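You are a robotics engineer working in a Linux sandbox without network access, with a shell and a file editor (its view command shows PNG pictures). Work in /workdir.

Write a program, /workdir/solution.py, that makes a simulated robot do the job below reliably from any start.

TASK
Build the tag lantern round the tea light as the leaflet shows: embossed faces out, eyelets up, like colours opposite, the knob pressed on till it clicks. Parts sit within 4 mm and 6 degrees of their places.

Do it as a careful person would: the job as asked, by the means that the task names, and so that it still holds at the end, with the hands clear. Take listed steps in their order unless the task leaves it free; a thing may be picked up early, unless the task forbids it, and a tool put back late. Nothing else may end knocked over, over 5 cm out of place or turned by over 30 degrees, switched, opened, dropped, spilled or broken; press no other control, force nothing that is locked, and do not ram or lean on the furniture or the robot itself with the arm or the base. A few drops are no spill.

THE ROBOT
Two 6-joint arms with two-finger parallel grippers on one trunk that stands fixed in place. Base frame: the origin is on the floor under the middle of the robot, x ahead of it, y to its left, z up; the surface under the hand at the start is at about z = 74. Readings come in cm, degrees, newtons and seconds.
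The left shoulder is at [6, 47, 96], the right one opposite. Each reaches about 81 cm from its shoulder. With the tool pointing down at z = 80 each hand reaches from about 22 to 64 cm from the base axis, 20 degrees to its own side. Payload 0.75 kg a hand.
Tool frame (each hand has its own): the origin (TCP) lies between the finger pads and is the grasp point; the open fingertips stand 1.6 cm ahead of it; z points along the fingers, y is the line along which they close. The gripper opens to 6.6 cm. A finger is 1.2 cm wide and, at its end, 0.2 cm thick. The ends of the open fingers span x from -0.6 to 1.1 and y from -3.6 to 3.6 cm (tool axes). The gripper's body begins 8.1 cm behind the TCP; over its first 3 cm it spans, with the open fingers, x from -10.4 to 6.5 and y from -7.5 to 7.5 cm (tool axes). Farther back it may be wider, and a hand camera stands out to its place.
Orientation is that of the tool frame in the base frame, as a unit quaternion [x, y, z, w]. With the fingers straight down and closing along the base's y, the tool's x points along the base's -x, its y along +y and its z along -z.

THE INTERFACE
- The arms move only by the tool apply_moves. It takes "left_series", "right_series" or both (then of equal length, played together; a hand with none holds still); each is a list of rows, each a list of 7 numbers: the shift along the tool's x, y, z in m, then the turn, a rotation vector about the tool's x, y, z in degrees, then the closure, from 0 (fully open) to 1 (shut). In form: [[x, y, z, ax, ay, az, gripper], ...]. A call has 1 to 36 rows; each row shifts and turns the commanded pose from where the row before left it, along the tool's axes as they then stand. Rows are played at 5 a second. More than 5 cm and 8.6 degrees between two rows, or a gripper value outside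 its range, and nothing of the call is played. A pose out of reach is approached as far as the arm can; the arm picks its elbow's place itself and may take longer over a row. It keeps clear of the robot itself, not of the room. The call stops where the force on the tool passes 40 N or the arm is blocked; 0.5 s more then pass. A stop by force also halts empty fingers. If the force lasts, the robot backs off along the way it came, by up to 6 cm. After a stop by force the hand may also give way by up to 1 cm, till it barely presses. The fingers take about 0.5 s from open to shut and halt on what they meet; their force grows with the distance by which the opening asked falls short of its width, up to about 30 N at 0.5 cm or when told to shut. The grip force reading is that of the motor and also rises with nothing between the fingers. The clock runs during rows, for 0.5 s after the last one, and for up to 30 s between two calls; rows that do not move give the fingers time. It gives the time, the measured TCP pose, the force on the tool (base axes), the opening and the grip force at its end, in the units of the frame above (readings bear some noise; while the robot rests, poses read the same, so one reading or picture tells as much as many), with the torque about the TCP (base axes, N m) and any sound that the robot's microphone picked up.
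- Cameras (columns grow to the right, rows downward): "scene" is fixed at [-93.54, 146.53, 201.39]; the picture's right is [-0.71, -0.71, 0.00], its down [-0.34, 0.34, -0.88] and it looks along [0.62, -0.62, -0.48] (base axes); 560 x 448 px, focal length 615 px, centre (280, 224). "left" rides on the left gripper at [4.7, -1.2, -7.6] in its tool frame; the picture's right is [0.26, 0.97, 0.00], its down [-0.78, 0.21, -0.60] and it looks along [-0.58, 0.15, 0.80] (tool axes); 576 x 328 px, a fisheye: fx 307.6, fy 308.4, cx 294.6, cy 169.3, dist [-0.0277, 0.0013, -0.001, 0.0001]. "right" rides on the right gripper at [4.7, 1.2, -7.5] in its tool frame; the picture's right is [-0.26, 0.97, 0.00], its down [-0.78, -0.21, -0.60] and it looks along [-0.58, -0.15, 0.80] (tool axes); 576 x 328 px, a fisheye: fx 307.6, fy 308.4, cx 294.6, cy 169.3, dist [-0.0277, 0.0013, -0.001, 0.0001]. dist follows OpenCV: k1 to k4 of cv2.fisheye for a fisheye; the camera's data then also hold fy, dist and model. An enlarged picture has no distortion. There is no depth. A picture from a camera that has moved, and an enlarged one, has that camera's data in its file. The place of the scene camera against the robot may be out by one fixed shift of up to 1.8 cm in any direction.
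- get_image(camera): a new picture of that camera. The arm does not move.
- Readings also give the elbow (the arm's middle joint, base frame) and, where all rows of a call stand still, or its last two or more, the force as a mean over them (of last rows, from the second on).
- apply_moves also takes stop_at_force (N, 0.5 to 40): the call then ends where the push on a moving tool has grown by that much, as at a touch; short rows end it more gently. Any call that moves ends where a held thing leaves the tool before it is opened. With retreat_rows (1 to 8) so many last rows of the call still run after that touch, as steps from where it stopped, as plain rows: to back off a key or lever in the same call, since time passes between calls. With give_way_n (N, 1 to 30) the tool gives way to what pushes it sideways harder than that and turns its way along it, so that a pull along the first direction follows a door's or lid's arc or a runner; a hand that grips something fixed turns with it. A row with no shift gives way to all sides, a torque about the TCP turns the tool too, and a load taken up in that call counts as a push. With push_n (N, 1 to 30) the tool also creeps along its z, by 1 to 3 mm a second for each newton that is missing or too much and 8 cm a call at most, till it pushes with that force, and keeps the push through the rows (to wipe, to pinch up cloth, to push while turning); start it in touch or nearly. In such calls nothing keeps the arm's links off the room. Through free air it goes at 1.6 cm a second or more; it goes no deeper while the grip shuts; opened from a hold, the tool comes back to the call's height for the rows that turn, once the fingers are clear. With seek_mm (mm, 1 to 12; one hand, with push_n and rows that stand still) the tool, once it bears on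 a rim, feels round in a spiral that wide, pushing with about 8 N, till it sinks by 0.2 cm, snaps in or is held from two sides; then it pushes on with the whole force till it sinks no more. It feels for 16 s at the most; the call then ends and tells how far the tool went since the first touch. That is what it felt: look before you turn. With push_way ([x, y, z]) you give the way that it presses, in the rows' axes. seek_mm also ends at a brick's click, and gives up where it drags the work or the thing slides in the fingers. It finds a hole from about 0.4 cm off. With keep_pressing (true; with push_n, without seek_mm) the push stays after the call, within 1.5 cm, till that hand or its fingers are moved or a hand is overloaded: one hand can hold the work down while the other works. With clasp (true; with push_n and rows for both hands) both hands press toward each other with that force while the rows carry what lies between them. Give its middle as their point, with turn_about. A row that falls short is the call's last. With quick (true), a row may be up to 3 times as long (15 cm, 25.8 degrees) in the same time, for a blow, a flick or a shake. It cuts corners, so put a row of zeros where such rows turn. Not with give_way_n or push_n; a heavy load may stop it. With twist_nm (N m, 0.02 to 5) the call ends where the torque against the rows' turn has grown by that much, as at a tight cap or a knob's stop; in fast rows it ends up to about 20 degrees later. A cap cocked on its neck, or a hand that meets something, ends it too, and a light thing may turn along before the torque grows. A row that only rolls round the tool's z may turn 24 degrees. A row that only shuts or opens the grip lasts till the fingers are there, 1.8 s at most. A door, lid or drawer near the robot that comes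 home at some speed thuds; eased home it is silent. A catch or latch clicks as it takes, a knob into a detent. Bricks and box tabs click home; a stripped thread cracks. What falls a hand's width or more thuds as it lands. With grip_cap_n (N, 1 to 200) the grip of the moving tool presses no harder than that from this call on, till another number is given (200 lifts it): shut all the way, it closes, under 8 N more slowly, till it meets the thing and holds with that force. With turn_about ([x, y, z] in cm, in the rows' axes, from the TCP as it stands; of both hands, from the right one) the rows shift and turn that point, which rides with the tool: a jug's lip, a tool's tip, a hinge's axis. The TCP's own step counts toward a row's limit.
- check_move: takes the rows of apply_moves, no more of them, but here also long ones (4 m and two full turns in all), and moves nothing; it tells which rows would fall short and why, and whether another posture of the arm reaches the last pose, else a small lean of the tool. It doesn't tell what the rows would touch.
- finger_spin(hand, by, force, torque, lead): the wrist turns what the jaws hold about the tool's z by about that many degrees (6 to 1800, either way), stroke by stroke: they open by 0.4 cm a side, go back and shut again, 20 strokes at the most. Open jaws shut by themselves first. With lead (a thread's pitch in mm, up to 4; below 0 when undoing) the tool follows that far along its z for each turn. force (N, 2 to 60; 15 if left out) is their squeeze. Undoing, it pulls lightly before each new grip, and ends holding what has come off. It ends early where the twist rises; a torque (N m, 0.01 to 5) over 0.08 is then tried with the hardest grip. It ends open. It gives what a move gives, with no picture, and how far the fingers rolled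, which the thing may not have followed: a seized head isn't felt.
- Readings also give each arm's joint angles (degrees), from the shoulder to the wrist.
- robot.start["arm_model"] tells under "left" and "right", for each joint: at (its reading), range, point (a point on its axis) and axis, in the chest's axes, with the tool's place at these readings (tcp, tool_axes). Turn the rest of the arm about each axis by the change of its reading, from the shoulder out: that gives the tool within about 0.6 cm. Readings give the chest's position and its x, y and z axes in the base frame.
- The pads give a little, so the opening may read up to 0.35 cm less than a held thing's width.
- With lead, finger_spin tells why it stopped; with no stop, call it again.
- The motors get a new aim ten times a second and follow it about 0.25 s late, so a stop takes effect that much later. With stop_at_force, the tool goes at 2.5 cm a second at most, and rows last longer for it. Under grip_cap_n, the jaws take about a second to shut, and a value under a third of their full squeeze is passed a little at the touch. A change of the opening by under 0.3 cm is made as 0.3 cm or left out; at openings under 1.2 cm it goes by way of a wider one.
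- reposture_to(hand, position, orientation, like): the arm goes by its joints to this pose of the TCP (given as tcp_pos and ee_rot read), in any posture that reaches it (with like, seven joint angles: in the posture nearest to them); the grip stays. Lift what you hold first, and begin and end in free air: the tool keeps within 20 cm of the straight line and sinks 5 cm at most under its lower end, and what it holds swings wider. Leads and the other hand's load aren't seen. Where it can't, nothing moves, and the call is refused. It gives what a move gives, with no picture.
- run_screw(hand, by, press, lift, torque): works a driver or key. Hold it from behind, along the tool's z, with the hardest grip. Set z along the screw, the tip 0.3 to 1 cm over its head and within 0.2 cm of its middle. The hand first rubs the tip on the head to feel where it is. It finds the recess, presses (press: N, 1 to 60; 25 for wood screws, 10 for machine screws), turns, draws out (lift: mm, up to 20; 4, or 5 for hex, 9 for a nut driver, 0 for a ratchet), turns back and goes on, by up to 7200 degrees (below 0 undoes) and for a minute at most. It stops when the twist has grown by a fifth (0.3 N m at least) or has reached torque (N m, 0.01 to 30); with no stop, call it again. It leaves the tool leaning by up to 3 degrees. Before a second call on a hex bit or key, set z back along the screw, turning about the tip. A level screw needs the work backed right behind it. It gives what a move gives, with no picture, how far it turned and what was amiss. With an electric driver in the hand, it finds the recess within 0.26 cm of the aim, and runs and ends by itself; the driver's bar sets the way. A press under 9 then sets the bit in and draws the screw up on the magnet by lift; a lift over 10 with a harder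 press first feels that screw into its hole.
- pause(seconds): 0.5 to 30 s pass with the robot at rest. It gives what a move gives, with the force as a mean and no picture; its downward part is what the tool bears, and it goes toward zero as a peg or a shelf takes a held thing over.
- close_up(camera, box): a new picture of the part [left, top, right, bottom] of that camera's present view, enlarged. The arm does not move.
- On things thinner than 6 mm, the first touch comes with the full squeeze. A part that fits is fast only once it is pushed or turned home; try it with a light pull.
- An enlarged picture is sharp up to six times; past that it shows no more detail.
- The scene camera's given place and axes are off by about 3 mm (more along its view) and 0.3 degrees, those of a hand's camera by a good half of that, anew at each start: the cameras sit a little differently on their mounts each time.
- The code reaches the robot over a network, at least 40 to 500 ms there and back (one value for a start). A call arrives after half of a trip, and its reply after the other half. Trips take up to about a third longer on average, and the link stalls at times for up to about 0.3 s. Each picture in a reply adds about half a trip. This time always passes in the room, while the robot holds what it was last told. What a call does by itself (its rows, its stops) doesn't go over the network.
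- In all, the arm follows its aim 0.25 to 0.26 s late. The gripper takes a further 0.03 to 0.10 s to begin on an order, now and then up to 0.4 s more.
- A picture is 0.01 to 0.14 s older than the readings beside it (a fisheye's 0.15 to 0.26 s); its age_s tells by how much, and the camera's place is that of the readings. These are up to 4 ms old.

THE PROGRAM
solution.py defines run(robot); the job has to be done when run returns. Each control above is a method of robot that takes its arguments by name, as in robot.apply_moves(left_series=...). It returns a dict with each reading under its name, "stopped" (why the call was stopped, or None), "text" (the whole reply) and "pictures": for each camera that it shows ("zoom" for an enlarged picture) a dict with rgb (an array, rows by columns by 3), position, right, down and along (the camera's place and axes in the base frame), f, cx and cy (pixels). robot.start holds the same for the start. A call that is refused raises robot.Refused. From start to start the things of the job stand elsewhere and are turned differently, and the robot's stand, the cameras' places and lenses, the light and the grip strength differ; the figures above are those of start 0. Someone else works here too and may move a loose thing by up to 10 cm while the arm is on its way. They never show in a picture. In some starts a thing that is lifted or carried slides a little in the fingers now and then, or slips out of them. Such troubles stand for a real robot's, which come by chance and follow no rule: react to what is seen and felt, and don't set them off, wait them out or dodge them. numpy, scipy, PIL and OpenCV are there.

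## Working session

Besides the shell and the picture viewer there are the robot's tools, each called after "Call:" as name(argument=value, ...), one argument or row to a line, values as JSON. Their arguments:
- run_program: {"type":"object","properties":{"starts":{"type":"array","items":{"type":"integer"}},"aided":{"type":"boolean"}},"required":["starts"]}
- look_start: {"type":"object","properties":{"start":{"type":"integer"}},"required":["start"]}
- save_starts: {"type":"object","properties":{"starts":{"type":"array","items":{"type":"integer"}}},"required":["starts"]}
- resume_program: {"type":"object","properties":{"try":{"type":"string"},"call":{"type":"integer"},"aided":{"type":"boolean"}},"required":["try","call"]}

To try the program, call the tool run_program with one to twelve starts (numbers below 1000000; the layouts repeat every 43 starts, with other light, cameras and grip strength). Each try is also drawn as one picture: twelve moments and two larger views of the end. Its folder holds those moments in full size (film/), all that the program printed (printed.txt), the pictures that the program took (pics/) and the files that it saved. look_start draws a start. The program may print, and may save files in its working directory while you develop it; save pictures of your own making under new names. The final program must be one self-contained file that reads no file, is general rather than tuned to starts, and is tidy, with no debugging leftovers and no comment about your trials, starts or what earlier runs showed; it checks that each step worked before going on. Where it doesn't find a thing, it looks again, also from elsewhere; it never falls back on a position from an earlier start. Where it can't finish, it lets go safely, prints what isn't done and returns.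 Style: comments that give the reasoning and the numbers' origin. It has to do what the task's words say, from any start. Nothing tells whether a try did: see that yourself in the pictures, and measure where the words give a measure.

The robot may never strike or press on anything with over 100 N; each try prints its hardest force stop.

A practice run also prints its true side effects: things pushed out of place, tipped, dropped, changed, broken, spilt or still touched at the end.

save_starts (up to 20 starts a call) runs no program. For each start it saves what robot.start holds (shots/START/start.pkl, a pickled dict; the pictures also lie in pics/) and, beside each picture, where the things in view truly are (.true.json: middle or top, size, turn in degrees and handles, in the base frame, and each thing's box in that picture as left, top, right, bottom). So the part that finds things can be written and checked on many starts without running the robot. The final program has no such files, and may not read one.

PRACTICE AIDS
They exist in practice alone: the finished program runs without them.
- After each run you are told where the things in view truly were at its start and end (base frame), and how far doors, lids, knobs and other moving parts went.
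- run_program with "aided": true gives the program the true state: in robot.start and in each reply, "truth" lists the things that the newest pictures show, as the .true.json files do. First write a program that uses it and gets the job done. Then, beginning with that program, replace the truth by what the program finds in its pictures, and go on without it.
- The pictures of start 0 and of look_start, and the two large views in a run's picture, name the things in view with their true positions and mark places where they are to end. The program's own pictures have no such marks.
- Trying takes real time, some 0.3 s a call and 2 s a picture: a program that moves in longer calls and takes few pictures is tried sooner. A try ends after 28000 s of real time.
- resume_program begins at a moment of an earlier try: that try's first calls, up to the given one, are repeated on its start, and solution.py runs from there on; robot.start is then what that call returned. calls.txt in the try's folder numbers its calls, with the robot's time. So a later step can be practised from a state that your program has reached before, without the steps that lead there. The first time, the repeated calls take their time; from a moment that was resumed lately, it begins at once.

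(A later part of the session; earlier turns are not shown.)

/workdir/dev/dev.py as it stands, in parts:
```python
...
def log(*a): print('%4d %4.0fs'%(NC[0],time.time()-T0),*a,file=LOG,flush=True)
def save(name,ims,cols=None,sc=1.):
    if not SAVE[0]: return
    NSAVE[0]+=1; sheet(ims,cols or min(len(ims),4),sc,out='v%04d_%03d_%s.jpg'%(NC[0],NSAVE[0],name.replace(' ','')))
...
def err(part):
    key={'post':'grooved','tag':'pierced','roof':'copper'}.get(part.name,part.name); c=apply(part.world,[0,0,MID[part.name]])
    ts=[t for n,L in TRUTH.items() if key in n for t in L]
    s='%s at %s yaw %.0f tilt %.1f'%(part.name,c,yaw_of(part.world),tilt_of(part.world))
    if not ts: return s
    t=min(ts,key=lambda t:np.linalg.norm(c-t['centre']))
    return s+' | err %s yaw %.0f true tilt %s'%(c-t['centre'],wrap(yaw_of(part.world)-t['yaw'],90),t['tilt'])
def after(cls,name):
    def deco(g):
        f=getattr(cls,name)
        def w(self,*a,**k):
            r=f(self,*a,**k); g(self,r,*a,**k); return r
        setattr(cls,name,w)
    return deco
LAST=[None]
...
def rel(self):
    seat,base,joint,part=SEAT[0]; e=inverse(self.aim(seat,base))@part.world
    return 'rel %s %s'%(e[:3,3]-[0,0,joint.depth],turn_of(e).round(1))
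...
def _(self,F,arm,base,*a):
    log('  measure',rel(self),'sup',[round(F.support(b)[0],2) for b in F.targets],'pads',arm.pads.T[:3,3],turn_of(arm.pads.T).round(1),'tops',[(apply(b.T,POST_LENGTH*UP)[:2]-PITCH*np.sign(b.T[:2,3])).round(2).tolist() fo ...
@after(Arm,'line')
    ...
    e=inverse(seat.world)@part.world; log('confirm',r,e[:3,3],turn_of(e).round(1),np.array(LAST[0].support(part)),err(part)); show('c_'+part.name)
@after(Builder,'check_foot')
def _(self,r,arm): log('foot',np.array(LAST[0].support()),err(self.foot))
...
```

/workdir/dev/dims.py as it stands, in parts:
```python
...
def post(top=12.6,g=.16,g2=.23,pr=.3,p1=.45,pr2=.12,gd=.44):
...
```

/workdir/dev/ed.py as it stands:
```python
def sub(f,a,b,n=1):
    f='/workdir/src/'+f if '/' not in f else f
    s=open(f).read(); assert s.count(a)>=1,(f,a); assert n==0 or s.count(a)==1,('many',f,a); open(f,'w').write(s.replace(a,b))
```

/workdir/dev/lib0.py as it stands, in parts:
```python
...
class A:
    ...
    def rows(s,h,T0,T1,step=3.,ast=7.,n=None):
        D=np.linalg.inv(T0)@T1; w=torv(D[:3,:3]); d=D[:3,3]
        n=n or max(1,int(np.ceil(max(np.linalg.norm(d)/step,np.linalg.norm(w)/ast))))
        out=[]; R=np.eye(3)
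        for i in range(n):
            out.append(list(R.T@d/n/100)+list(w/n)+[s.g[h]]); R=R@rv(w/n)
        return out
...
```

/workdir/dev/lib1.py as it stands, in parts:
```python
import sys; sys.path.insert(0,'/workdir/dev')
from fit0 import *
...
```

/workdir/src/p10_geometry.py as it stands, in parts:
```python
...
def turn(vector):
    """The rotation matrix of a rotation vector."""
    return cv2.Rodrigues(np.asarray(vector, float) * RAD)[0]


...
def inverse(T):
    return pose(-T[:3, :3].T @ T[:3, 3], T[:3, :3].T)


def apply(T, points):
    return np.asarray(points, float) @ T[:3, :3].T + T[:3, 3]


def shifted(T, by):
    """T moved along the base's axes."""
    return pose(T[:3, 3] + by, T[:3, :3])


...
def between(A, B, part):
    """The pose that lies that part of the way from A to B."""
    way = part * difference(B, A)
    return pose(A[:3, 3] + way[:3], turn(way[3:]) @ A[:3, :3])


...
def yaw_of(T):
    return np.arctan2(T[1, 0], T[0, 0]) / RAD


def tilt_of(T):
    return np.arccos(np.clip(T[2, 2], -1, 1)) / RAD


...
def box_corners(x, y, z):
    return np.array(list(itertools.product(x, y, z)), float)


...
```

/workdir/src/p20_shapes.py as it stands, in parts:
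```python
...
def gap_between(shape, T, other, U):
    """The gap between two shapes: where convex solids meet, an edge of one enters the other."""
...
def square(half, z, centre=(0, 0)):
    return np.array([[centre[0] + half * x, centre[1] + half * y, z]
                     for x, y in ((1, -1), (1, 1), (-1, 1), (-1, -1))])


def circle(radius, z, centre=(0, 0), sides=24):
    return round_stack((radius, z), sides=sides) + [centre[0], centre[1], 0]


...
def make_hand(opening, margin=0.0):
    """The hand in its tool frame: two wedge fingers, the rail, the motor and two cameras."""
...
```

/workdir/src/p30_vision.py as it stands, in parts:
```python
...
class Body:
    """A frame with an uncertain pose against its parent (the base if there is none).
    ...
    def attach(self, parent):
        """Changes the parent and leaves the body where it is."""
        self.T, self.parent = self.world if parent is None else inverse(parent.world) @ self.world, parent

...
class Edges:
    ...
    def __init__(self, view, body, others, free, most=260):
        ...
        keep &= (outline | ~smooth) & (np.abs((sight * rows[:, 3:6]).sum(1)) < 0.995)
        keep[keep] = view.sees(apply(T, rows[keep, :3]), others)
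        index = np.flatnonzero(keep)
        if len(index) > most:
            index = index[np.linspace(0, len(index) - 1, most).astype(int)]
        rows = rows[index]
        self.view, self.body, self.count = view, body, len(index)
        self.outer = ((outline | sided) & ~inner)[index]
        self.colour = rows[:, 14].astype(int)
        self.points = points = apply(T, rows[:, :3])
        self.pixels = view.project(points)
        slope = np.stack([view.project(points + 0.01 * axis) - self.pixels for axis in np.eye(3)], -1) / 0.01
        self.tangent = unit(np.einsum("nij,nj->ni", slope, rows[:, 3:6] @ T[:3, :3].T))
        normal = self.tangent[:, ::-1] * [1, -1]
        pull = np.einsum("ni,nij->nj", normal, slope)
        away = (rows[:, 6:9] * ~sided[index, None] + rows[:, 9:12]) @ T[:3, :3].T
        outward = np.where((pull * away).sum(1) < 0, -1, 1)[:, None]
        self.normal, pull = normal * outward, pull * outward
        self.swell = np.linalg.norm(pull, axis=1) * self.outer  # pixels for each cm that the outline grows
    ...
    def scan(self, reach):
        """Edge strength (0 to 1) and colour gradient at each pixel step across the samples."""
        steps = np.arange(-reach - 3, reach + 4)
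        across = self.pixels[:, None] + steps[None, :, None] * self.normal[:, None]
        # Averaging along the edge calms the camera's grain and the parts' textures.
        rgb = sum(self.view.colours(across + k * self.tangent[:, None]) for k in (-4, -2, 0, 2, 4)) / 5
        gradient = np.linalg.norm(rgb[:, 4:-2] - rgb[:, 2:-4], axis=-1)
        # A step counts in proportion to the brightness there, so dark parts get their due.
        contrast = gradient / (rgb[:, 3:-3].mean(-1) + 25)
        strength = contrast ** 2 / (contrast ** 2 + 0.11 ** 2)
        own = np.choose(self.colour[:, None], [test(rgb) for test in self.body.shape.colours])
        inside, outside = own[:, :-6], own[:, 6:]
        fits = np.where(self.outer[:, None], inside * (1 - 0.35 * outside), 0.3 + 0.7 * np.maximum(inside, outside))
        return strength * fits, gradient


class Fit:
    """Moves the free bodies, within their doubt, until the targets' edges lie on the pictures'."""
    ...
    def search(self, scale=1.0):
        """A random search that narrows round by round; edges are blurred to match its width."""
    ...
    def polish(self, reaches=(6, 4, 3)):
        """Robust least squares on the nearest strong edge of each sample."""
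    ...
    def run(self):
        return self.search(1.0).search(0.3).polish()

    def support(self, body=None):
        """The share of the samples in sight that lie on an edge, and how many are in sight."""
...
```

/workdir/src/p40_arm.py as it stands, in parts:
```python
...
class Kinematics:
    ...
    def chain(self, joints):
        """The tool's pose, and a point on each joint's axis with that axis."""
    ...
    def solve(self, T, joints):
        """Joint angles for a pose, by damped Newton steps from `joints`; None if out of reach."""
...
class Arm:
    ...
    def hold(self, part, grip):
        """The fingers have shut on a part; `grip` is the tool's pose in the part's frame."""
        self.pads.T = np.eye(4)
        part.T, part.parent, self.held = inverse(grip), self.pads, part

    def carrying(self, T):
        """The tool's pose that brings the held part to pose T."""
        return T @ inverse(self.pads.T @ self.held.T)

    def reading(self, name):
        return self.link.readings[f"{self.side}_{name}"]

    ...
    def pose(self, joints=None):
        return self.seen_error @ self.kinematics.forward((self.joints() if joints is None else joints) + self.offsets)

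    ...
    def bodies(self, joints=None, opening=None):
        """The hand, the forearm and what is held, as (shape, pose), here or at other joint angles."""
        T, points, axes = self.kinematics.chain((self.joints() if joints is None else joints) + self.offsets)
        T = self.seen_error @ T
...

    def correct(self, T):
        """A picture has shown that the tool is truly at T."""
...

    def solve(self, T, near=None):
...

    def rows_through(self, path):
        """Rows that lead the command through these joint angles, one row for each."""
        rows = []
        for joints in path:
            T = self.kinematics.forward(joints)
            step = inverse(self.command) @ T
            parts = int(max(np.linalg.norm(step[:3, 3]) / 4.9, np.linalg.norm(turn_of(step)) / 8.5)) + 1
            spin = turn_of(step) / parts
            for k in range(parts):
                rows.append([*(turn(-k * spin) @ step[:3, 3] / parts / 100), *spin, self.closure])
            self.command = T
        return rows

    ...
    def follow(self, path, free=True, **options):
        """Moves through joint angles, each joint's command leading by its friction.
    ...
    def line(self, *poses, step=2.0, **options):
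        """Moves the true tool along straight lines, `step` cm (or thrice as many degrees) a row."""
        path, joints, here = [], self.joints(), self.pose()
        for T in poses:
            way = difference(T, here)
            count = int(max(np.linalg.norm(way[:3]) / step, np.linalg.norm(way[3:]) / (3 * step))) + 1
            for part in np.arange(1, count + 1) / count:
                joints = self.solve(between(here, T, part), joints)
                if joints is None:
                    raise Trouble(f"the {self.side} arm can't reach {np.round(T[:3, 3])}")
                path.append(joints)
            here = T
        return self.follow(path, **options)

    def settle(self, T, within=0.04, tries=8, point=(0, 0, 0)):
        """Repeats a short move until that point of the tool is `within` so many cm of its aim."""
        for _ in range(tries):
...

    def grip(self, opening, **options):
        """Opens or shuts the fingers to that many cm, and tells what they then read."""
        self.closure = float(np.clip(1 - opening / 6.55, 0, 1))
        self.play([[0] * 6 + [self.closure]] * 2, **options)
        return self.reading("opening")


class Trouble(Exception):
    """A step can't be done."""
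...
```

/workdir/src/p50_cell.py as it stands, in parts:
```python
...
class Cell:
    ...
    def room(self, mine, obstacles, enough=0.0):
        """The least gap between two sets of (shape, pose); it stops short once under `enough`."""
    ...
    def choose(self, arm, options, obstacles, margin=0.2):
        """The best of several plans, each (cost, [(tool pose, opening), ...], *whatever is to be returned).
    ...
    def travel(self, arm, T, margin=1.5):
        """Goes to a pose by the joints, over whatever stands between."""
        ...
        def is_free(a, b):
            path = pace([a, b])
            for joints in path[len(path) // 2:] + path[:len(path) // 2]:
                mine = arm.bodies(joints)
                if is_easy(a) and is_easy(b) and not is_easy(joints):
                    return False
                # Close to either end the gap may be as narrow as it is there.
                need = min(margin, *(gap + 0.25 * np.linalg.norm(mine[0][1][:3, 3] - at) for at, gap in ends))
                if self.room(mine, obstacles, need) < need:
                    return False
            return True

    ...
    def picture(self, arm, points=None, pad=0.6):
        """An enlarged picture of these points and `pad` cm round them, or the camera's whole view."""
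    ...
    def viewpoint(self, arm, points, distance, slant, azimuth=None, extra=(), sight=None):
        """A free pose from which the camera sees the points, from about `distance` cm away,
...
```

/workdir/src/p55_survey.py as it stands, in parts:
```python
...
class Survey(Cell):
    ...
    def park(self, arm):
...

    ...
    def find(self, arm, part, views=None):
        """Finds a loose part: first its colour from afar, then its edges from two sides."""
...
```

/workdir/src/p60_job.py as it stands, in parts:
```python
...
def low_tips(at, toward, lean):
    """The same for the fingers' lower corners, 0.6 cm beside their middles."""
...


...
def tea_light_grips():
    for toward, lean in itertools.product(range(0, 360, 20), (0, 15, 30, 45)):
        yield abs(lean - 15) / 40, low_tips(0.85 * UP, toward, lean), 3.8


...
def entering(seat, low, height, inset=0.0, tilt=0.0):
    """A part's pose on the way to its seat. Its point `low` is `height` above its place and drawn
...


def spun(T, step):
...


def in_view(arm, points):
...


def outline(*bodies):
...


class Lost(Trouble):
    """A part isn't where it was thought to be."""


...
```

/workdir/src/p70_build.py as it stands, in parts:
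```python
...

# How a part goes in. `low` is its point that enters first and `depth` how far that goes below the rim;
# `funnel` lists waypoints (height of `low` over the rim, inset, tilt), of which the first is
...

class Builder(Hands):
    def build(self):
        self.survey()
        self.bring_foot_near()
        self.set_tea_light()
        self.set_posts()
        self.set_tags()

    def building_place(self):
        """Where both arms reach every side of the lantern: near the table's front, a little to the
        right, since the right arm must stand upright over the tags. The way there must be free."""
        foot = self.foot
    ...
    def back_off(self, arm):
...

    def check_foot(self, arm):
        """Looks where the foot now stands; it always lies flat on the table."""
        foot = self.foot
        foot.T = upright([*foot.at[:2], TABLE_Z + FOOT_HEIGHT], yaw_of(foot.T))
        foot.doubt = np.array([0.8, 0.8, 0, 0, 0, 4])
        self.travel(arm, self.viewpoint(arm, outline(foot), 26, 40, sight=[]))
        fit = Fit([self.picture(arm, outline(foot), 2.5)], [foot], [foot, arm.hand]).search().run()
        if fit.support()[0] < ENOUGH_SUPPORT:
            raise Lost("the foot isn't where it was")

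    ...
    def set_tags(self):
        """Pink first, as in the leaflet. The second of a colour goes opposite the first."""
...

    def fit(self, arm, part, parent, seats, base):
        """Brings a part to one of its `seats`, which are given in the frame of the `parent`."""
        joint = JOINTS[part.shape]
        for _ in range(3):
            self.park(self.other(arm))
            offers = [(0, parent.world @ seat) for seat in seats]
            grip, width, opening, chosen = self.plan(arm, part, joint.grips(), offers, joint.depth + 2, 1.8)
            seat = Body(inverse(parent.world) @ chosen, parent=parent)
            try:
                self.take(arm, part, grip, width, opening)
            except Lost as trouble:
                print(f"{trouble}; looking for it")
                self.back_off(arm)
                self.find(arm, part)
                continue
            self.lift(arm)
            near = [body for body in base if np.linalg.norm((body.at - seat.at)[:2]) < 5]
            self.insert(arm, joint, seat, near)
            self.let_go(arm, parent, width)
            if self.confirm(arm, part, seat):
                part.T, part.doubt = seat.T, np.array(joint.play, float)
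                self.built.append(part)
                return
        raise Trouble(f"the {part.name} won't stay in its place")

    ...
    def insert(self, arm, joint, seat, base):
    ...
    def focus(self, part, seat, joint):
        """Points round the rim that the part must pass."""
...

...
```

```bash
cd /workdir && python - <<'E'
import sys; sys.path.insert(0,'dev')
from ed import sub
sub('p50_cell.py','''                # Close to either end the gap may be as narrow as it is there.
                need = min(margin, *(gap + 0.25 * np.linalg.norm(mine[0][1][:3, 3] - at) for at, gap in ends))''','''                # Within 5 cm of either end the gap may be as narrow as it is there.
                need = min(margin, *(gap + 0.3 * max(0, np.linalg.norm(mine[0][1][:3, 3] - at) - 5) for at, gap in ends))''')
sub('p30_vision.py','''        self.colour = rows[:, 14].astype(int)
''','''        self.colour = rows[:, 14].astype(int)
        self.mirrors = (sided & (facing[:, 0] < 0.35))[index]  # a glossy face, seen at a grazing angle
''')
sub('p30_vision.py','''        inside, outside = own[:, :-6], own[:, 6:]
''','''        own = np.maximum(own, 0.8 * self.mirrors[:, None])
        inside, outside = own[:, :-6], own[:, 6:]
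''')
sub('p40_arm.py','''    def grip(self, opening, **options):''','''    def dipped(self, joints, point, z):
        """These joint angles with the shoulder alone turned until a point of the tool is at height z."""
        for _ in range(3):
            T, points, axes = self.kinematics.chain(joints + self.offsets)
            at = apply(self.seen_error @ T, point)
            joints = joints + np.eye(6)[1] * (z - at[2]) / (RAD * np.cross(axes[1], at - points[1])[2])
        return joints

    def grip(self, opening, **options):''')
E
python - <<'E'
s=open('/workdir/src/p60_job.py').read()
a=s.index('class Lost(Trouble)')
s=s[:a]+'''def stand_off(part, grip, opening):
    """How far behind a grip the open fingers are well clear of the part, though 1 cm out."""
    hand = make_hand(opening)
    return next((back for back in (6, 8, 10) if gap_between(hand, grip @ pose([0, 0, -back]), part.shape, np.eye(4)) > 1.6), 11)


class Lost(Trouble):
    """A part isn't where it was thought to be."""

    def __init__(self, part):
        super().__init__(f"the {part.name} isn't where it should be")
        self.part = part


# ======================================================================================
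# Handling: taking a part, measuring it over its seat, letting go.
# ======================================================================================

class Hands(Survey):
    def __init__(self, robot):
        super().__init__(robot)
        self.built = [self.foot]

    def plan(self, arm, part, grips, seats, rise, play):
        """The grip, its width and the seat that suit best. `seats` lists (cost, pose); the part
        must come from `rise` above its seat, and the fingers open by `play` beyond its width."""
        def options():
            for cost, grip, width in grips:
                T = part.world @ grip
                opening = round(min(width + play, 6.5), 1)
                taking = [(T, opening), (T @ pose([0, 0, -stand_off(part, grip, opening)]), opening),
                          (shifted(T, 4 * UP), round(width, 1))]
                for more, seat in seats:
                    loose = round(min(width + 1.2, 6.5), 1)
                    leaving = [(seat @ grip, loose), (seat @ grip @ pose([0, 0, -5]), loose),
                               (shifted(seat @ grip, rise * UP), round(width, 1))]
                    yield cost + more, taking + leaving, grip, width, opening, seat

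        best = self.choose(arm, options(), self.obstacles(arm, [part]))
        if best is None:
            raise Trouble(f"no grip on the {part.name} is free and within reach")
        return best

    def take(self, arm, part, grip, width, opening):
        """Comes at a part along the fingers, looking twice on the way, and shuts them on it."""
        arm.grip(opening)
        far = stand_off(part, grip, opening)
        self.travel(arm, part.world @ grip @ pose([0, 0, -far]))
        on_board = part.parent is not None and part.parent.name == "board"
        views, free = [], [part, part.parent] if on_board else [part]
        part.doubt = np.array([0.05, 0.05, 0.02, 0.7, 0.7, 1.5] if on_board else [0.3, 0.3, 0.15, 2, 2, 3])
        for back in (far - 3.5, None):
            for view in views:
                view.camera.parent.attach(arm.hand)  # so short a move is read well enough to join the views
            views.append(self.picture(arm, in_view(arm, outline(part)), 1.2))
            fit = Fit(views, [part], free + [arm.hand])
            fit.run() if back else fit.search(0.3).polish()
            if min(Fit([view], [part], free).support()[0] for view in views) < 0.35:
                raise Lost(part)
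            arm.correct(arm.hand.T)
            arm.line(part.world @ grip @ pose([0, 0, -(back or 0)]))
        arm.settle(part.world @ grip, 0.1)
        if not width - 0.5 < arm.grip(0) < width + 0.35:
            raise Lost(part)
        arm.hold(part, grip)

    def lift(self, arm):
        """Straight up, until the part is clear of its holder, in which it may rub."""
        part, obstacles = arm.held, self.obstacles(arm)
        rise = next((up for up in range(3, 14) if self.room([(part.shape, shifted(part.world, up * UP))], obstacles) > 0.5), 4)
        arm.line(shifted(arm.pose(), rise * UP), step=0.8, free=False)
        arm.line(shifted(arm.pose(), UP))

    def let_go(self, arm, parent, width):
        part, arm.held = arm.held, None
        part.attach(parent)
        arm.grip(min(width + 1.2, 6.5))
        arm.line(arm.pose() @ pose([0, 0, -5]), step=1.0)

    def pictures(self, arm, focus):
        """Two enlarged pictures: the focus with what surrounds it, and the focus alone."""
        wide = outline(*self.built, *[arm.held for arm in (self.left, self.right) if arm.held])
        wide = np.vstack([focus, wide[np.linalg.norm(wide - focus.mean(0), axis=1) < 9]])
        return [self.picture(arm, points) for points in (in_view(arm, wide), in_view(arm, focus)) if len(points) > 1]

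    def watch(self, arm, focus, slant, azimuths, stations, clear):
        """Sends the other hand to look at the focus, out of the way of this one's `stations`."""
        other = self.other(arm)
        extra = arm.bodies() + [body for T in stations for body in arm.bodies(arm.solve(T))]
        sight = [(body.shape, body.world) for body in self.things if body not in clear] + arm.bodies()[:2]
        self.travel(other, self.viewpoint(other, focus, 20, slant, azimuths, extra, sight))

    def side_views(self, other, focus):
        """Pictures by the watching hand, laid on the lantern, which a touch may have shifted a little."""
        views, foot = self.pictures(other, focus), self.foot
        foot.doubt = np.array([0.3, 0.3, 0, 0, 0, 1.2])
        start = foot.T, other.hand.T
        for scale in (1.3, 3):
            foot.T, other.hand.T = start
            if Fit(views, self.built, [foot, other.hand]).search(scale).run().support()[0] > 0.6:
                other.correct(other.hand.T)
                return views
        foot.T, other.hand.T = start
        raise Lost(foot)

    def measure(self, arm, base, focus):
        """Finds the held part against the `base` that is to take it, in the pictures of both hands."""
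        held, other = arm.held, self.other(arm)
        side, own = self.side_views(other, focus), self.pictures(arm, focus)
        views, loose = own + side, [body for body in base if body is not self.foot]
        start = arm.hand.T, arm.pads.T
        for scale in (1, 3):  # the wider search is for a part that has slid in the fingers
            arm.hand.T, arm.pads.T = start
            Fit(own, [held], [arm.pads]).search(scale).search(0.3).polish()
            Fit(views, self.built + [held], [arm.hand]).search(1.6).search(0.4)
            Fit(views, [held], [arm.pads]).search(0.7 * scale).polish()
            for body in loose:
                Fit(views, [body], [body]).search(2)
            fit = Fit(views, self.built + [held], [arm.pads, arm.hand, other.hand] + loose).polish((6, 4, 3, 3))
            if fit.support(held)[0] > 0.45:
                arm.correct(arm.hand.T)
                return fit
        arm.hand.T, arm.pads.T = start
        raise Lost(held)

    def line_up(self, arm, goal, points, within):
        """Hovers 3 mm over a pose of the held part, so that a dip of the shoulder alone would bring
        its `points` there `within` so many cm along its x and y. Elbow and wrist stick and then jump
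        by 1 or 2 mm: it takes some tries, and while the part goes in they had better rest."""
        grip, middle = arm.pads.T @ arm.held.T, points.mean(0)
        z, point = apply(goal, middle)[2], apply(grip, middle)
        aim = arm.dipped(arm.reach(arm.carrying(goal)), point, z + 0.3)
        rested = False
        for _ in range(30):
            joints = arm.joints()
            miss = apply(inverse(goal) @ arm.pose(arm.dipped(joints, point, z)) @ grip, points) - points
            high_enough = 0.1 < apply(arm.pose(), point)[2] - z < 0.6
            good = high_enough and (np.abs(miss[:, :2]) < within).all()
            if good and rested:
                break
            rested = good
            arm.follow([joints if good else np.r_[aim[0], joints[1], aim[2:]] if high_enough else aim])

    def dip(self, arm, depth):
        """Lowers the held part by the shoulder alone."""
        point = (arm.pads.T @ arm.held.T)[:3, 3]
        joints = arm.joints()
        arm.follow([arm.dipped(joints, point, arm.held.at[2] - depth * part) for part in (0.01, 0.25, 0.5, 0.75, 1)], free=False)
'''
s=s.replace("low_tips(0.85 * UP, toward, lean), 3.8","low_tips(1.05 * UP, toward, lean), 3.8")
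open('/workdir/src/p60_job.py','w').write(s)
import sys; sys.path.insert(0,'/workdir/dev')
from ed import sub
sub('p40_arm.py','''    def rows_through(self, path):''','''    def reach(self, T, near=None):
        joints = self.solve(T, near)
        if joints is None:
            raise Trouble(f"the {self.side} arm can't reach {np.round(T[:3, 3])}")
        return joints

    def rows_through(self, path):''')
sub('p40_arm.py','''                joints = self.solve(between(here, T, part), joints)
                if joints is None:
                    raise Trouble(f"the {self.side} arm can't reach {np.round(T[:3, 3])}")
''','''                joints = self.reach(between(here, T, part), joints)
''')
sub('p60_job.py','arm.bodies(arm.solve(T))]','arm.bodies(arm.reach(T))]')
E
```

```text
(no output)
```

```bash
cd /workdir && python - <<'E'
import sys; sys.path.insert(0,'dev')
from ed import sub
sub('p60_job.py','for part in (0.01, 0.25, 0.5, 0.75, 1)]','for part in (0.25, 0.5, 0.75, 1)]')
s=open('/workdir/src/p70_build.py').read()
a=s.index('# How a part goes in.'); b=s.index('class Builder(Hands):')
s=s[:a]+'''# How a part goes in. `low` are its points that enter first and `depth` is how far they go below the
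# rim; it counts as in once it is within `slack` of that. The other hand watches at `slant` from the
# vertical. Afterwards the part has `play` (cm and degrees, as a body's doubt) in its seat.
Joint = collections.namedtuple("Joint", "grips low depth slack slant play")
TAG_JOINT = Joint(tag_grips, box_corners((0,), (-2.7, 2.7), (0,)), POST_LENGTH - SOCKET_DEPTH, 0.45, 55,
                  (0.04, 0.06, 0.02, 0.4, 0.3, 0.5))
JOINTS = {
    TEA_LIGHT: Joint(tea_light_grips, circle(1.9, 0, sides=4), RECESS_DEPTH, 0.33, 60, (0.05, 0.05, 0.02, 0.3, 0.3, 0)),
    POST: Joint(post_grips, square(0.8, 0), SOCKET_DEPTH, 0.7, 58, (0.02, 0.02, 0.02, 0.5, 0.5, 0.7)),
    PINK_TAG: TAG_JOINT,
    TEAL_TAG: TAG_JOINT,
    FRAME: Joint(frame_grips, np.array(CORNERS), PIN_LENGTH, 0.35, 70, (0.15, 0.15, 0.03, 0.3, 0.3, 1.0)),
    ROOF: Joint(roof_grips, square(2.1, -SPIGOT_DEPTH), SPIGOT_DEPTH, 0.4, 70, (0.15, 0.15, 0.03, 0.3, 0.3, 1.5)),
    KNOB: Joint(knob_grips, np.array([[0, 0, -1.1]]), 0.55, 0.3, 75, (0.03, 0.03, 0.03, 0.5, 0.5, 0)),
}

# These go in by one corner: drawn in, it finds the hole even when 2 mm off, and pushed to the wall
# it guides the rest. Waypoints are (that corner's height over the rim, inset, tilt).
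FUNNELS = {
    TEA_LIGHT: [(0.3, 0.15, 10), (-0.18, 0.15, 10), (-0.2, -0.1, 10), (-0.45, -0.1, 2), (-0.7, 0, 0)],
    POST: [(0.3, 0.25, 8), (-0.25, 0.25, 8), (-0.3, -0.1, 8), (-0.6, -0.12, 5), (-1.1, -0.12, 1), (-1.9, -0.1, 0)],
    ROOF: [(0.3, 0.25, 4), (-0.2, 0.25, 4), (-0.25, -0.1, 4), (-0.6, -0.1, 1), (-1.25, 0, 0)],
}


'''+s[b:]
s=s.replace('''        self.set_tags()

''','''        self.set_tags()
        self.set_frame()
        self.set_roof()

''')
s=s.replace('raise Lost("the foot isn\'t where it was")','raise Lost(foot)')
a=s.index('    def fit(self, arm, part, parent, seats, base):')
s=s[:a]+'''    def set_frame(self):
        self.fit(self.left, self.frame, self.foot, spun(pose((POST_LENGTH - SOCKET_DEPTH) * UP), 90), self.posts)

    def set_roof(self):
        self.fit(self.right, self.roof, self.frame, spun(pose(FRAME_HEIGHT * UP), 90), [self.frame])

    def fit(self, arm, part, parent, seats, base):
        """Brings a part to one of its `seats`, which are given in the frame of the `parent`."""
        joint = JOINTS[part.shape]
        for _ in range(3):
            self.park(self.other(arm))
            offers = [(0, parent.world @ seat) for seat in seats]
            grip, width, opening, chosen = self.plan(arm, part, joint.grips(), offers, joint.depth + 2, 1.8)
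            seat = Body(inverse(parent.world) @ chosen, parent=parent)
            try:
                self.take(arm, part, grip, width, opening)
            except Lost as trouble:
                print(f"{trouble}; looking for it")
                self.back_off(arm)
                self.find(arm, part)
                continue
            self.lift(arm)
            near = [body for body in base if np.linalg.norm((body.at - seat.at)[:2]) < 5]
            self.insert(arm, joint, seat, near)
            self.let_go(arm, parent, width)
            if self.confirm(arm, part, seat):
                part.T, part.doubt = seat.T, np.array(joint.play, float)
                self.built.append(part)
                return
        raise Trouble(f"the {part.name} won't stay in its place")

    def aim(self, seat, base):
        """The seat's pose; posts lean a little in their sockets, and what goes on them must follow their tops."""
        posts = [post for post in base if post.shape is POST]
        if not posts:
            return seat.world
        tops = np.array([apply(post.T, POST_LENGTH * UP)[:2] for post in posts]) @ [1, 1j]
        sockets = np.array([PITCH * np.sign(post.T[:2, 3]) for post in posts]) @ [1, 1j]
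        shift, yaw = tops.mean() - sockets.mean(), np.angle(np.vdot(sockets - sockets.mean(), tops - tops.mean()))
        return self.foot.world @ pose(seat.T[:3, 3] + [shift.real, shift.imag, 0], turn([0, 0, yaw / RAD]) @ seat.T[:3, :3])

    def insert(self, arm, joint, seat, base):
        """Measures the held part over its seat and puts it in; after a miss it lifts it and measures anew."""
        part = arm.held
        focus = self.focus(part, seat, joint)
        enter = self.ease_in if part.shape in FUNNELS else self.slide_in if part.name == "tag" else self.lower_on
        clear = joint.depth + 1.1 + PIN_LENGTH * (part.name == "tag")

        def station(height):
            return arm.carrying(self.aim(seat, base) @ pose(height * UP))

        self.travel(arm, station(clear + 1.3))
        arm.line(station(clear))
        azimuths = yaw_of(seat.world) + np.array([45, 135, -45, -135]) if part.name == "tag" else None
        self.watch(arm, focus, joint.slant, azimuths, [station(h) for h in (0, joint.depth, clear + 3)], [self.foot])
        for _ in range(8):
            self.measure(arm, base, focus)
            if enter(arm, joint, seat, base, focus):
                return
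            arm.line(shifted(arm.pose(), (clear - 0.5 - self.height(part, seat)) * UP), step=0.4, free=False)
        raise Trouble(f"the {part.name} won't go in")

    def height(self, part, seat):
        return part.at[2] - seat.at[2]

    def ease_in(self, arm, joint, seat, base, focus):
        # The corner toward the shoulder goes in first: that tilt brings the wrist nearer.
        part, low = arm.held, min(joint.low.round(6), key=lambda point: np.linalg.norm(apply(seat.world, point) - arm.shoulder))

        def stations():
            return [arm.carrying(entering(seat.world, low, joint.depth + over, *rest)) for over, *rest in FUNNELS[part.shape]]

        arm.line(stations()[0])
        self.measure(arm, base, focus)
        arm.settle(stations()[0], 0.05, point=apply(arm.pads.T @ part.T, low))
        arm.line(*stations()[1:], step=0.25, free=False)
        return self.height(part, seat) < joint.slack

    def pass_rim(self, arm, joint, seat, base, focus, within, depth):
        """Lines the part up over the rim, measures it again from there, and dips it `depth` deep."""
        def rim():
            return self.aim(seat, base) @ pose(joint.depth * UP)

        arm.line(arm.carrying(shifted(rim(), max(0.4, self.height(arm.held, seat) - joint.depth - 0.5) * UP)))
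        arm.line(arm.carrying(shifted(rim(), 0.3 * UP)), free=False)
        self.measure(arm, base, focus)
        self.line_up(arm, rim(), joint.low, within)
        self.dip(arm, self.height(arm.held, seat) - joint.depth + depth)
        return joint.depth - self.height(arm.held, seat) > depth / 2

    def slide_in(self, arm, joint, seat, base, focus):
        """A tag has 0.6 mm to spare across its grooves and 1 mm along. Beside a groove it can still go
        down by pushing the post away, and would jam further on; so it is checked 2 cm in."""
        tag = arm.held
        if not self.pass_rim(arm, joint, seat, base, focus, (0.035, 0.08), 0.8):
            return False
        arm.line(arm.carrying(self.aim(seat, base) @ pose((joint.depth - 2) * UP)), step=0.3, free=False)
        self.measure(arm, base, focus)
        tops = np.array([apply(inverse(tag.world) @ post.world, (POST_LENGTH - 1) * UP)[:2] for post in base])
        if (np.abs(tops) > [0.18, PITCH + 0.25]).any():
            return False
        arm.line(*[arm.carrying(seat.world @ pose(up * UP)) for up in (joint.depth - 3, 0.1)], step=0.6, free=False)
        return self.height(tag, seat) < joint.slack + 0.2

    def lower_on(self, arm, joint, seat, base, focus):
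        """The pins' cones find the frame's holes from 2.5 mm off."""
        if not self.pass_rim(arm, joint, seat, base, focus, (0.08, 0.08), 0.6):
            return False
        arm.line(arm.carrying(self.aim(seat, base) @ pose(-0.25 * UP)), step=0.25, free=False)
        return self.height(arm.held, seat) < joint.slack

    def focus(self, part, seat, joint):
        """Points round the rim that the part must pass."""
        rim = joint.low[0, 2] + joint.depth
        wide = {"tag": (0.8, 3.9), "frame": (3.9, 3.9), "roof": (4.0, 4.0), "tea light": (2.2, 2.2)}.get(part.name, (1.4, 1.4))
        return apply(seat.world, box_corners(*[np.linspace(-half, half, int(half) + 2) for half in wide], (rim + 0.05, rim + 2.2)))

    def confirm(self, arm, part, seat):
        """Whether the part, let go, sits within 3 mm and 4 degrees of its seat."""
        other, points = self.other(arm), outline(part)
        views = self.side_views(other, points) + self.pictures(arm, points)
        part.doubt = np.array([0.25, 0.25, 0.25, 2.5, 2.5, 2.5])
        Fit(views, self.built, [arm.hand]).run()
        Fit(views, [part], [part]).run()
        fit = Fit(views, self.built + [part], [part, arm.hand, other.hand]).polish()
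        miss = inverse(seat.world) @ part.world
        yaw = 0 if part.shape in (TEA_LIGHT, KNOB) else yaw_of(miss)
        return fit.support(part)[0] > 0.35 and np.linalg.norm(miss[:3, 3]) < 0.3 and max(tilt_of(miss), abs(yaw)) < 4
'''
open('/workdir/src/p70_build.py','w').write(s)
sub('/workdir/dev/dev.py','''@after(Builder,'check_foot')''','''@after(Hands,'line_up')
def _(self,r,arm,goal,points,within):
    grip=arm.pads.T@arm.held.T; m=points.mean(0); z=apply(goal,m)[2]; pt=apply(grip,m)
    log('  lined up',((apply(inverse(goal)@arm.pose(arm.dipped(arm.joints(),pt,z))@grip,points)-points)[:,:2]*10).round(1).tolist(),rel(self))
@after(Hands,'dip')
def _(self,r,arm,d): log('  dipped',rel(self),'F',arm.reading('contact_force'))
@after(Hands,'side_views')
def _(self,r,*a): log('  side %.2f'%LAST[0].support()[0],err(self.foot))
KD=[]
@after(Arm,'play')
def _(self,r,*a,**k):
    q=self.joints(); c=self.kinematics.solve(self.command,q)
    if c is None or r['stopped']: return
    T,P,A=self.kinematics.chain(q); F=np.array(self.reading('contact_force')); M=np.array(self.reading('ft_torque'))
    KD.append(np.r_[self.side=='left',c-q,np.cross(A,(T[:3,3]-P)/100)@F+A@M])
    if len(KD)%20==0: np.save('kd.npy',KD)
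@after(Builder,'check_foot')''')
sub('/workdir/dev/dev.py','''log('  measure',rel(self),''','''log('  measure',rel(self),*(['grooves',np.array([apply(inverse(arm.held.world)@p.world,(POST_LENGTH-1)*UP)[:2] for p in base]).round(2).tolist()] if arm.held.name=='tag' else []),''')
E
cat > solution.py <<'E'
import sys; sys.path.insert(0,'/workdir/dev')
from dev import *
def run(robot):
    try:
        c=Builder(robot); c.build()
    except Exception: log(traceback.format_exc())
E
cd dev && python -c "import dev" && rm -f log.txt moves.txt
```

```text
(no output)
```

Call:
run_program(
  starts=[1,7,10],
  aided=true,
)

```text
start 1: the program ran to its end; ended at 1080 s after 597 calls; force stops 0; side effects: none; picture: runs/026_start1/film.png
truly, at the start (base frame, cm): lantern foot middle [50.5, 1.0, 75.1], turned -37.0 degrees; battery tea light middle [51.9, 12.1, 76.3], turned 124.0 degrees; grooved post middle [63.2, 34.3, 81.5], turned -96.0 degrees; grooved post middle [62.6, 28.4, 81.5], turned -96.0 degrees; grooved post middle [62.0, 22.4, 81.5], turned -96.0 degrees; grooved post middle [61.5, 16.4, 81.5], turned -96.0 degrees; pink pierced tag middle [54.0, -23.0, 80.2], turned -90.0 degrees; teal pierced tag middle [54.0, -34.0, 80.2], turned -90.0 degrees; pink pierced tag middle [60.0, -34.0, 80.2], turned -90.0 degrees; teal pierced tag middle [60.0, -23.0, 80.2], turned -90.0 degrees; lantern top frame middle [48.7, 34.2, 76.1], turned 45.0 degrees; copper roof middle [47.6, -16.9, 77.5], turned -84.0 degrees; roof knob middle [47.5, -43.1, 75.1], turned 136.0 degrees; lantern tag board middle [50.0, -28.5, 75.5], turned -90.0 degrees
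truly, at the end (base frame, cm): lantern foot middle [37.4, -5.6, 75.1], turned -81.0 degrees; grooved post middle [33.8, -3.0, 81.3], turned -171.0 degrees; grooved post middle [40.0, -2.0, 81.3], turned -171.0 degrees; grooved post middle [34.7, -9.2, 81.3], turned -171.0 degrees; grooved post middle [41.0, -8.2, 81.3], turned -171.0 degrees; pink pierced tag middle [40.5, -5.1, 81.6], turned 100.0 degrees; teal pierced tag middle [37.9, -8.7, 81.6], turned 8.0 degrees; pink pierced tag middle [34.3, -6.1, 81.6], turned -80.0 degrees; teal pierced tag middle [36.9, -2.5, 81.6], turned -171.0 degrees; lantern top frame middle [47.5, 33.7, 76.1], turned 51.0 degrees; copper roof middle [47.4, -16.9, 77.5], turned -85.0 degrees; lantern post board middle [53.5, 26.2, 75.1], turned -96.0 degrees; lantern tag board middle [49.6, -28.5, 75.5], turned -91.0 degrees

start 7: the program ran to its end; ended at 606 s after 287 calls; force stops 0; side effects: none; picture: runs/026_start7/film.png
truly, at the start (base frame, cm): lantern foot middle [34.9, -2.2, 75.1], turned 35.0 degrees; battery tea light middle [47.2, 12.3, 76.3], turned -179.0 degrees; grooved post middle [48.5, 35.5, 81.5], turned -90.0 degrees; grooved post middle [48.5, 29.5, 81.5], turned -90.0 degrees; grooved post middle [48.5, 23.5, 81.5], turned -90.0 degrees; grooved post middle [48.5, 17.5, 81.5], turned -90.0 degrees; pink pierced tag middle [42.7, -21.2, 80.2], turned -86.0 degrees; teal pierced tag middle [43.4, -32.2, 80.2], turned -86.0 degrees; pink pierced tag middle [49.4, -31.8, 80.2], turned -86.0 degrees; teal pierced tag middle [48.7, -20.8, 80.2], turned -86.0 degrees; lantern top frame middle [41.2, 39.7, 75.5], turned 94.0 degrees; copper roof middle [33.6, -16.3, 77.5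], turned 112.0 degrees; roof knob middle [35.1, -29.3, 75.9], turned 141.0 degrees; lantern tag board middle [39.1, -27.0, 75.5], turned -86.0 degrees; lantern post board middle [40.0, 26.5, 75.1], turned -90.0 degrees; lantern leaflet middle [71.4, -2.6, 87.3], turned -76.0 degrees
truly, at the end (base frame, cm): lantern foot middle [34.1, -4.3, 75.1], turned 11.0 degrees; battery tea light middle [34.1, -4.3, 77.5], turned 70.0 degrees; grooved post middle [30.4, -1.8, 81.3], turned -79.0 degrees; grooved post middle [36.6, -0.6, 81.3], turned -169.0 degrees; grooved post middle [31.6, -8.0, 81.3], turned -169.0 degrees; grooved post middle [37.9, -6.7, 81.3], turned -169.0 degrees; pink pierced tag middle [42.7, -21.2, 80.2], turned -86.0 degrees; teal pierced tag middle [43.4, -32.2, 80.2], turned -86.0 degrees; pink pierced tag middle [49.4, -31.8, 80.2], turned -86.0 degrees; teal pierced tag middle [48.7, -20.8, 80.2], turned -86.0 degrees; lantern top frame middle [41.1, 39.7, 75.5], turned 94.0 degrees; copper roof middle [33.6, -16.3, 77.5], turned 112.0 degrees; roof knob middle [35.1, -29.3, 75.9], turned 141.0 degrees; lantern tag board middle [39.1, -27.0, 75.5], turned -86.0 degrees; lantern post board middle [39.9, 26.5, 75.1], turned -90.0 degrees; lantern leaflet middle [71.4, -2.6, 87.3], turned -76.0 degrees
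the tea light isn't where it should be; looking for it
/workdir/dev/dev.py:59: RuntimeWarning: invalid value encountered in arccos
  z=G[:3,2]; return 'lean %.0f toward %.0f x %s'%(np.arccos(-z[2])/RAD,bearing(z),G[:3,0])
the tag isn't where it should be; looking for it

start 10: the program ran to its end; ended at 1015 s after 681 calls; force stops 0; side effects: none; picture: runs/026_start10/film.png
truly, at the start (base frame, cm): lantern foot middle [38.7, -4.3, 75.1], turned 88.0 degrees; battery tea light middle [45.5, 23.1, 76.6], turned 59.0 degrees; grooved post middle [56.0, 34.8, 81.5], turned -86.0 degrees; grooved post middle [56.4, 28.8, 81.5], turned -86.0 degrees; grooved post middle [56.8, 22.8, 81.5], turned -86.0 degrees; grooved post middle [57.2, 16.9, 81.5], turned -86.0 degrees; pink pierced tag middle [49.0, -23.0, 80.2], turned -90.0 degrees; teal pierced tag middle [49.0, -34.0, 80.2], turned -90.0 degrees; pink pierced tag middle [55.0, -34.0, 80.2], turned -90.0 degrees; teal pierced tag middle [55.0, -23.0, 80.2], turned -90.0 degrees; lantern top frame middle [42.4, 37.7, 75.6], turned -155.0 degrees; copper roof middle [33.8, -32.2, 77.5], turned -159.0 degrees; roof knob middle [42.0, -48.1, 75.0], turned -8.0 degrees; lantern tag board middle [45.0, -28.5, 75.5], turned -90.0 degrees; lantern post board middle [48.1, 25.3, 75.1], turned -86.0 degrees; lantern leaflet middle [76.7, -5.0, 87.3], turned -92.0 degrees
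truly, at the end (base frame, cm): lantern foot middle [36.3, -5.5, 75.1], turned 100.0 degrees; grooved post middle [32.7, -2.9, 81.3], turned -170.0 degrees; grooved post middle [38.9, -1.8, 81.3], turned -80.0 degrees; grooved post middle [33.8, -9.1, 81.3], turned -170.0 degrees; grooved post middle [40.0, -8.1, 81.3], turned -170.0 degrees; teal pierced tag middle [36.9, -8.6, 81.6], turned 10.0 degrees; teal pierced tag middle [35.8, -2.3, 81.6], turned -170.0 degrees; lantern top frame middle [36.3, -5.5, 87.7], turned 10.0 degrees; copper roof middle [36.3, -5.6, 90.0], turned -170.0 degrees; roof knob middle [42.0, -48.1, 75.0], turned -8.0 degrees; lantern tag board middle [44.6, -28.5, 75.5], turned -90.0 degrees; lantern post board middle [47.6, 25.4, 75.1], turned -86.0 degrees; lantern leaflet middle [76.7, -5.0, 87.3], turned -92.0 degrees
/workdir/dev/dev.py:59: RuntimeWarning: invalid value encountered in arccos
  z=G[:3,2]; return 'lean %.0f toward %.0f x %s'%(np.arccos(-z[2])/RAD,bearing(z),G[:3,0])
```

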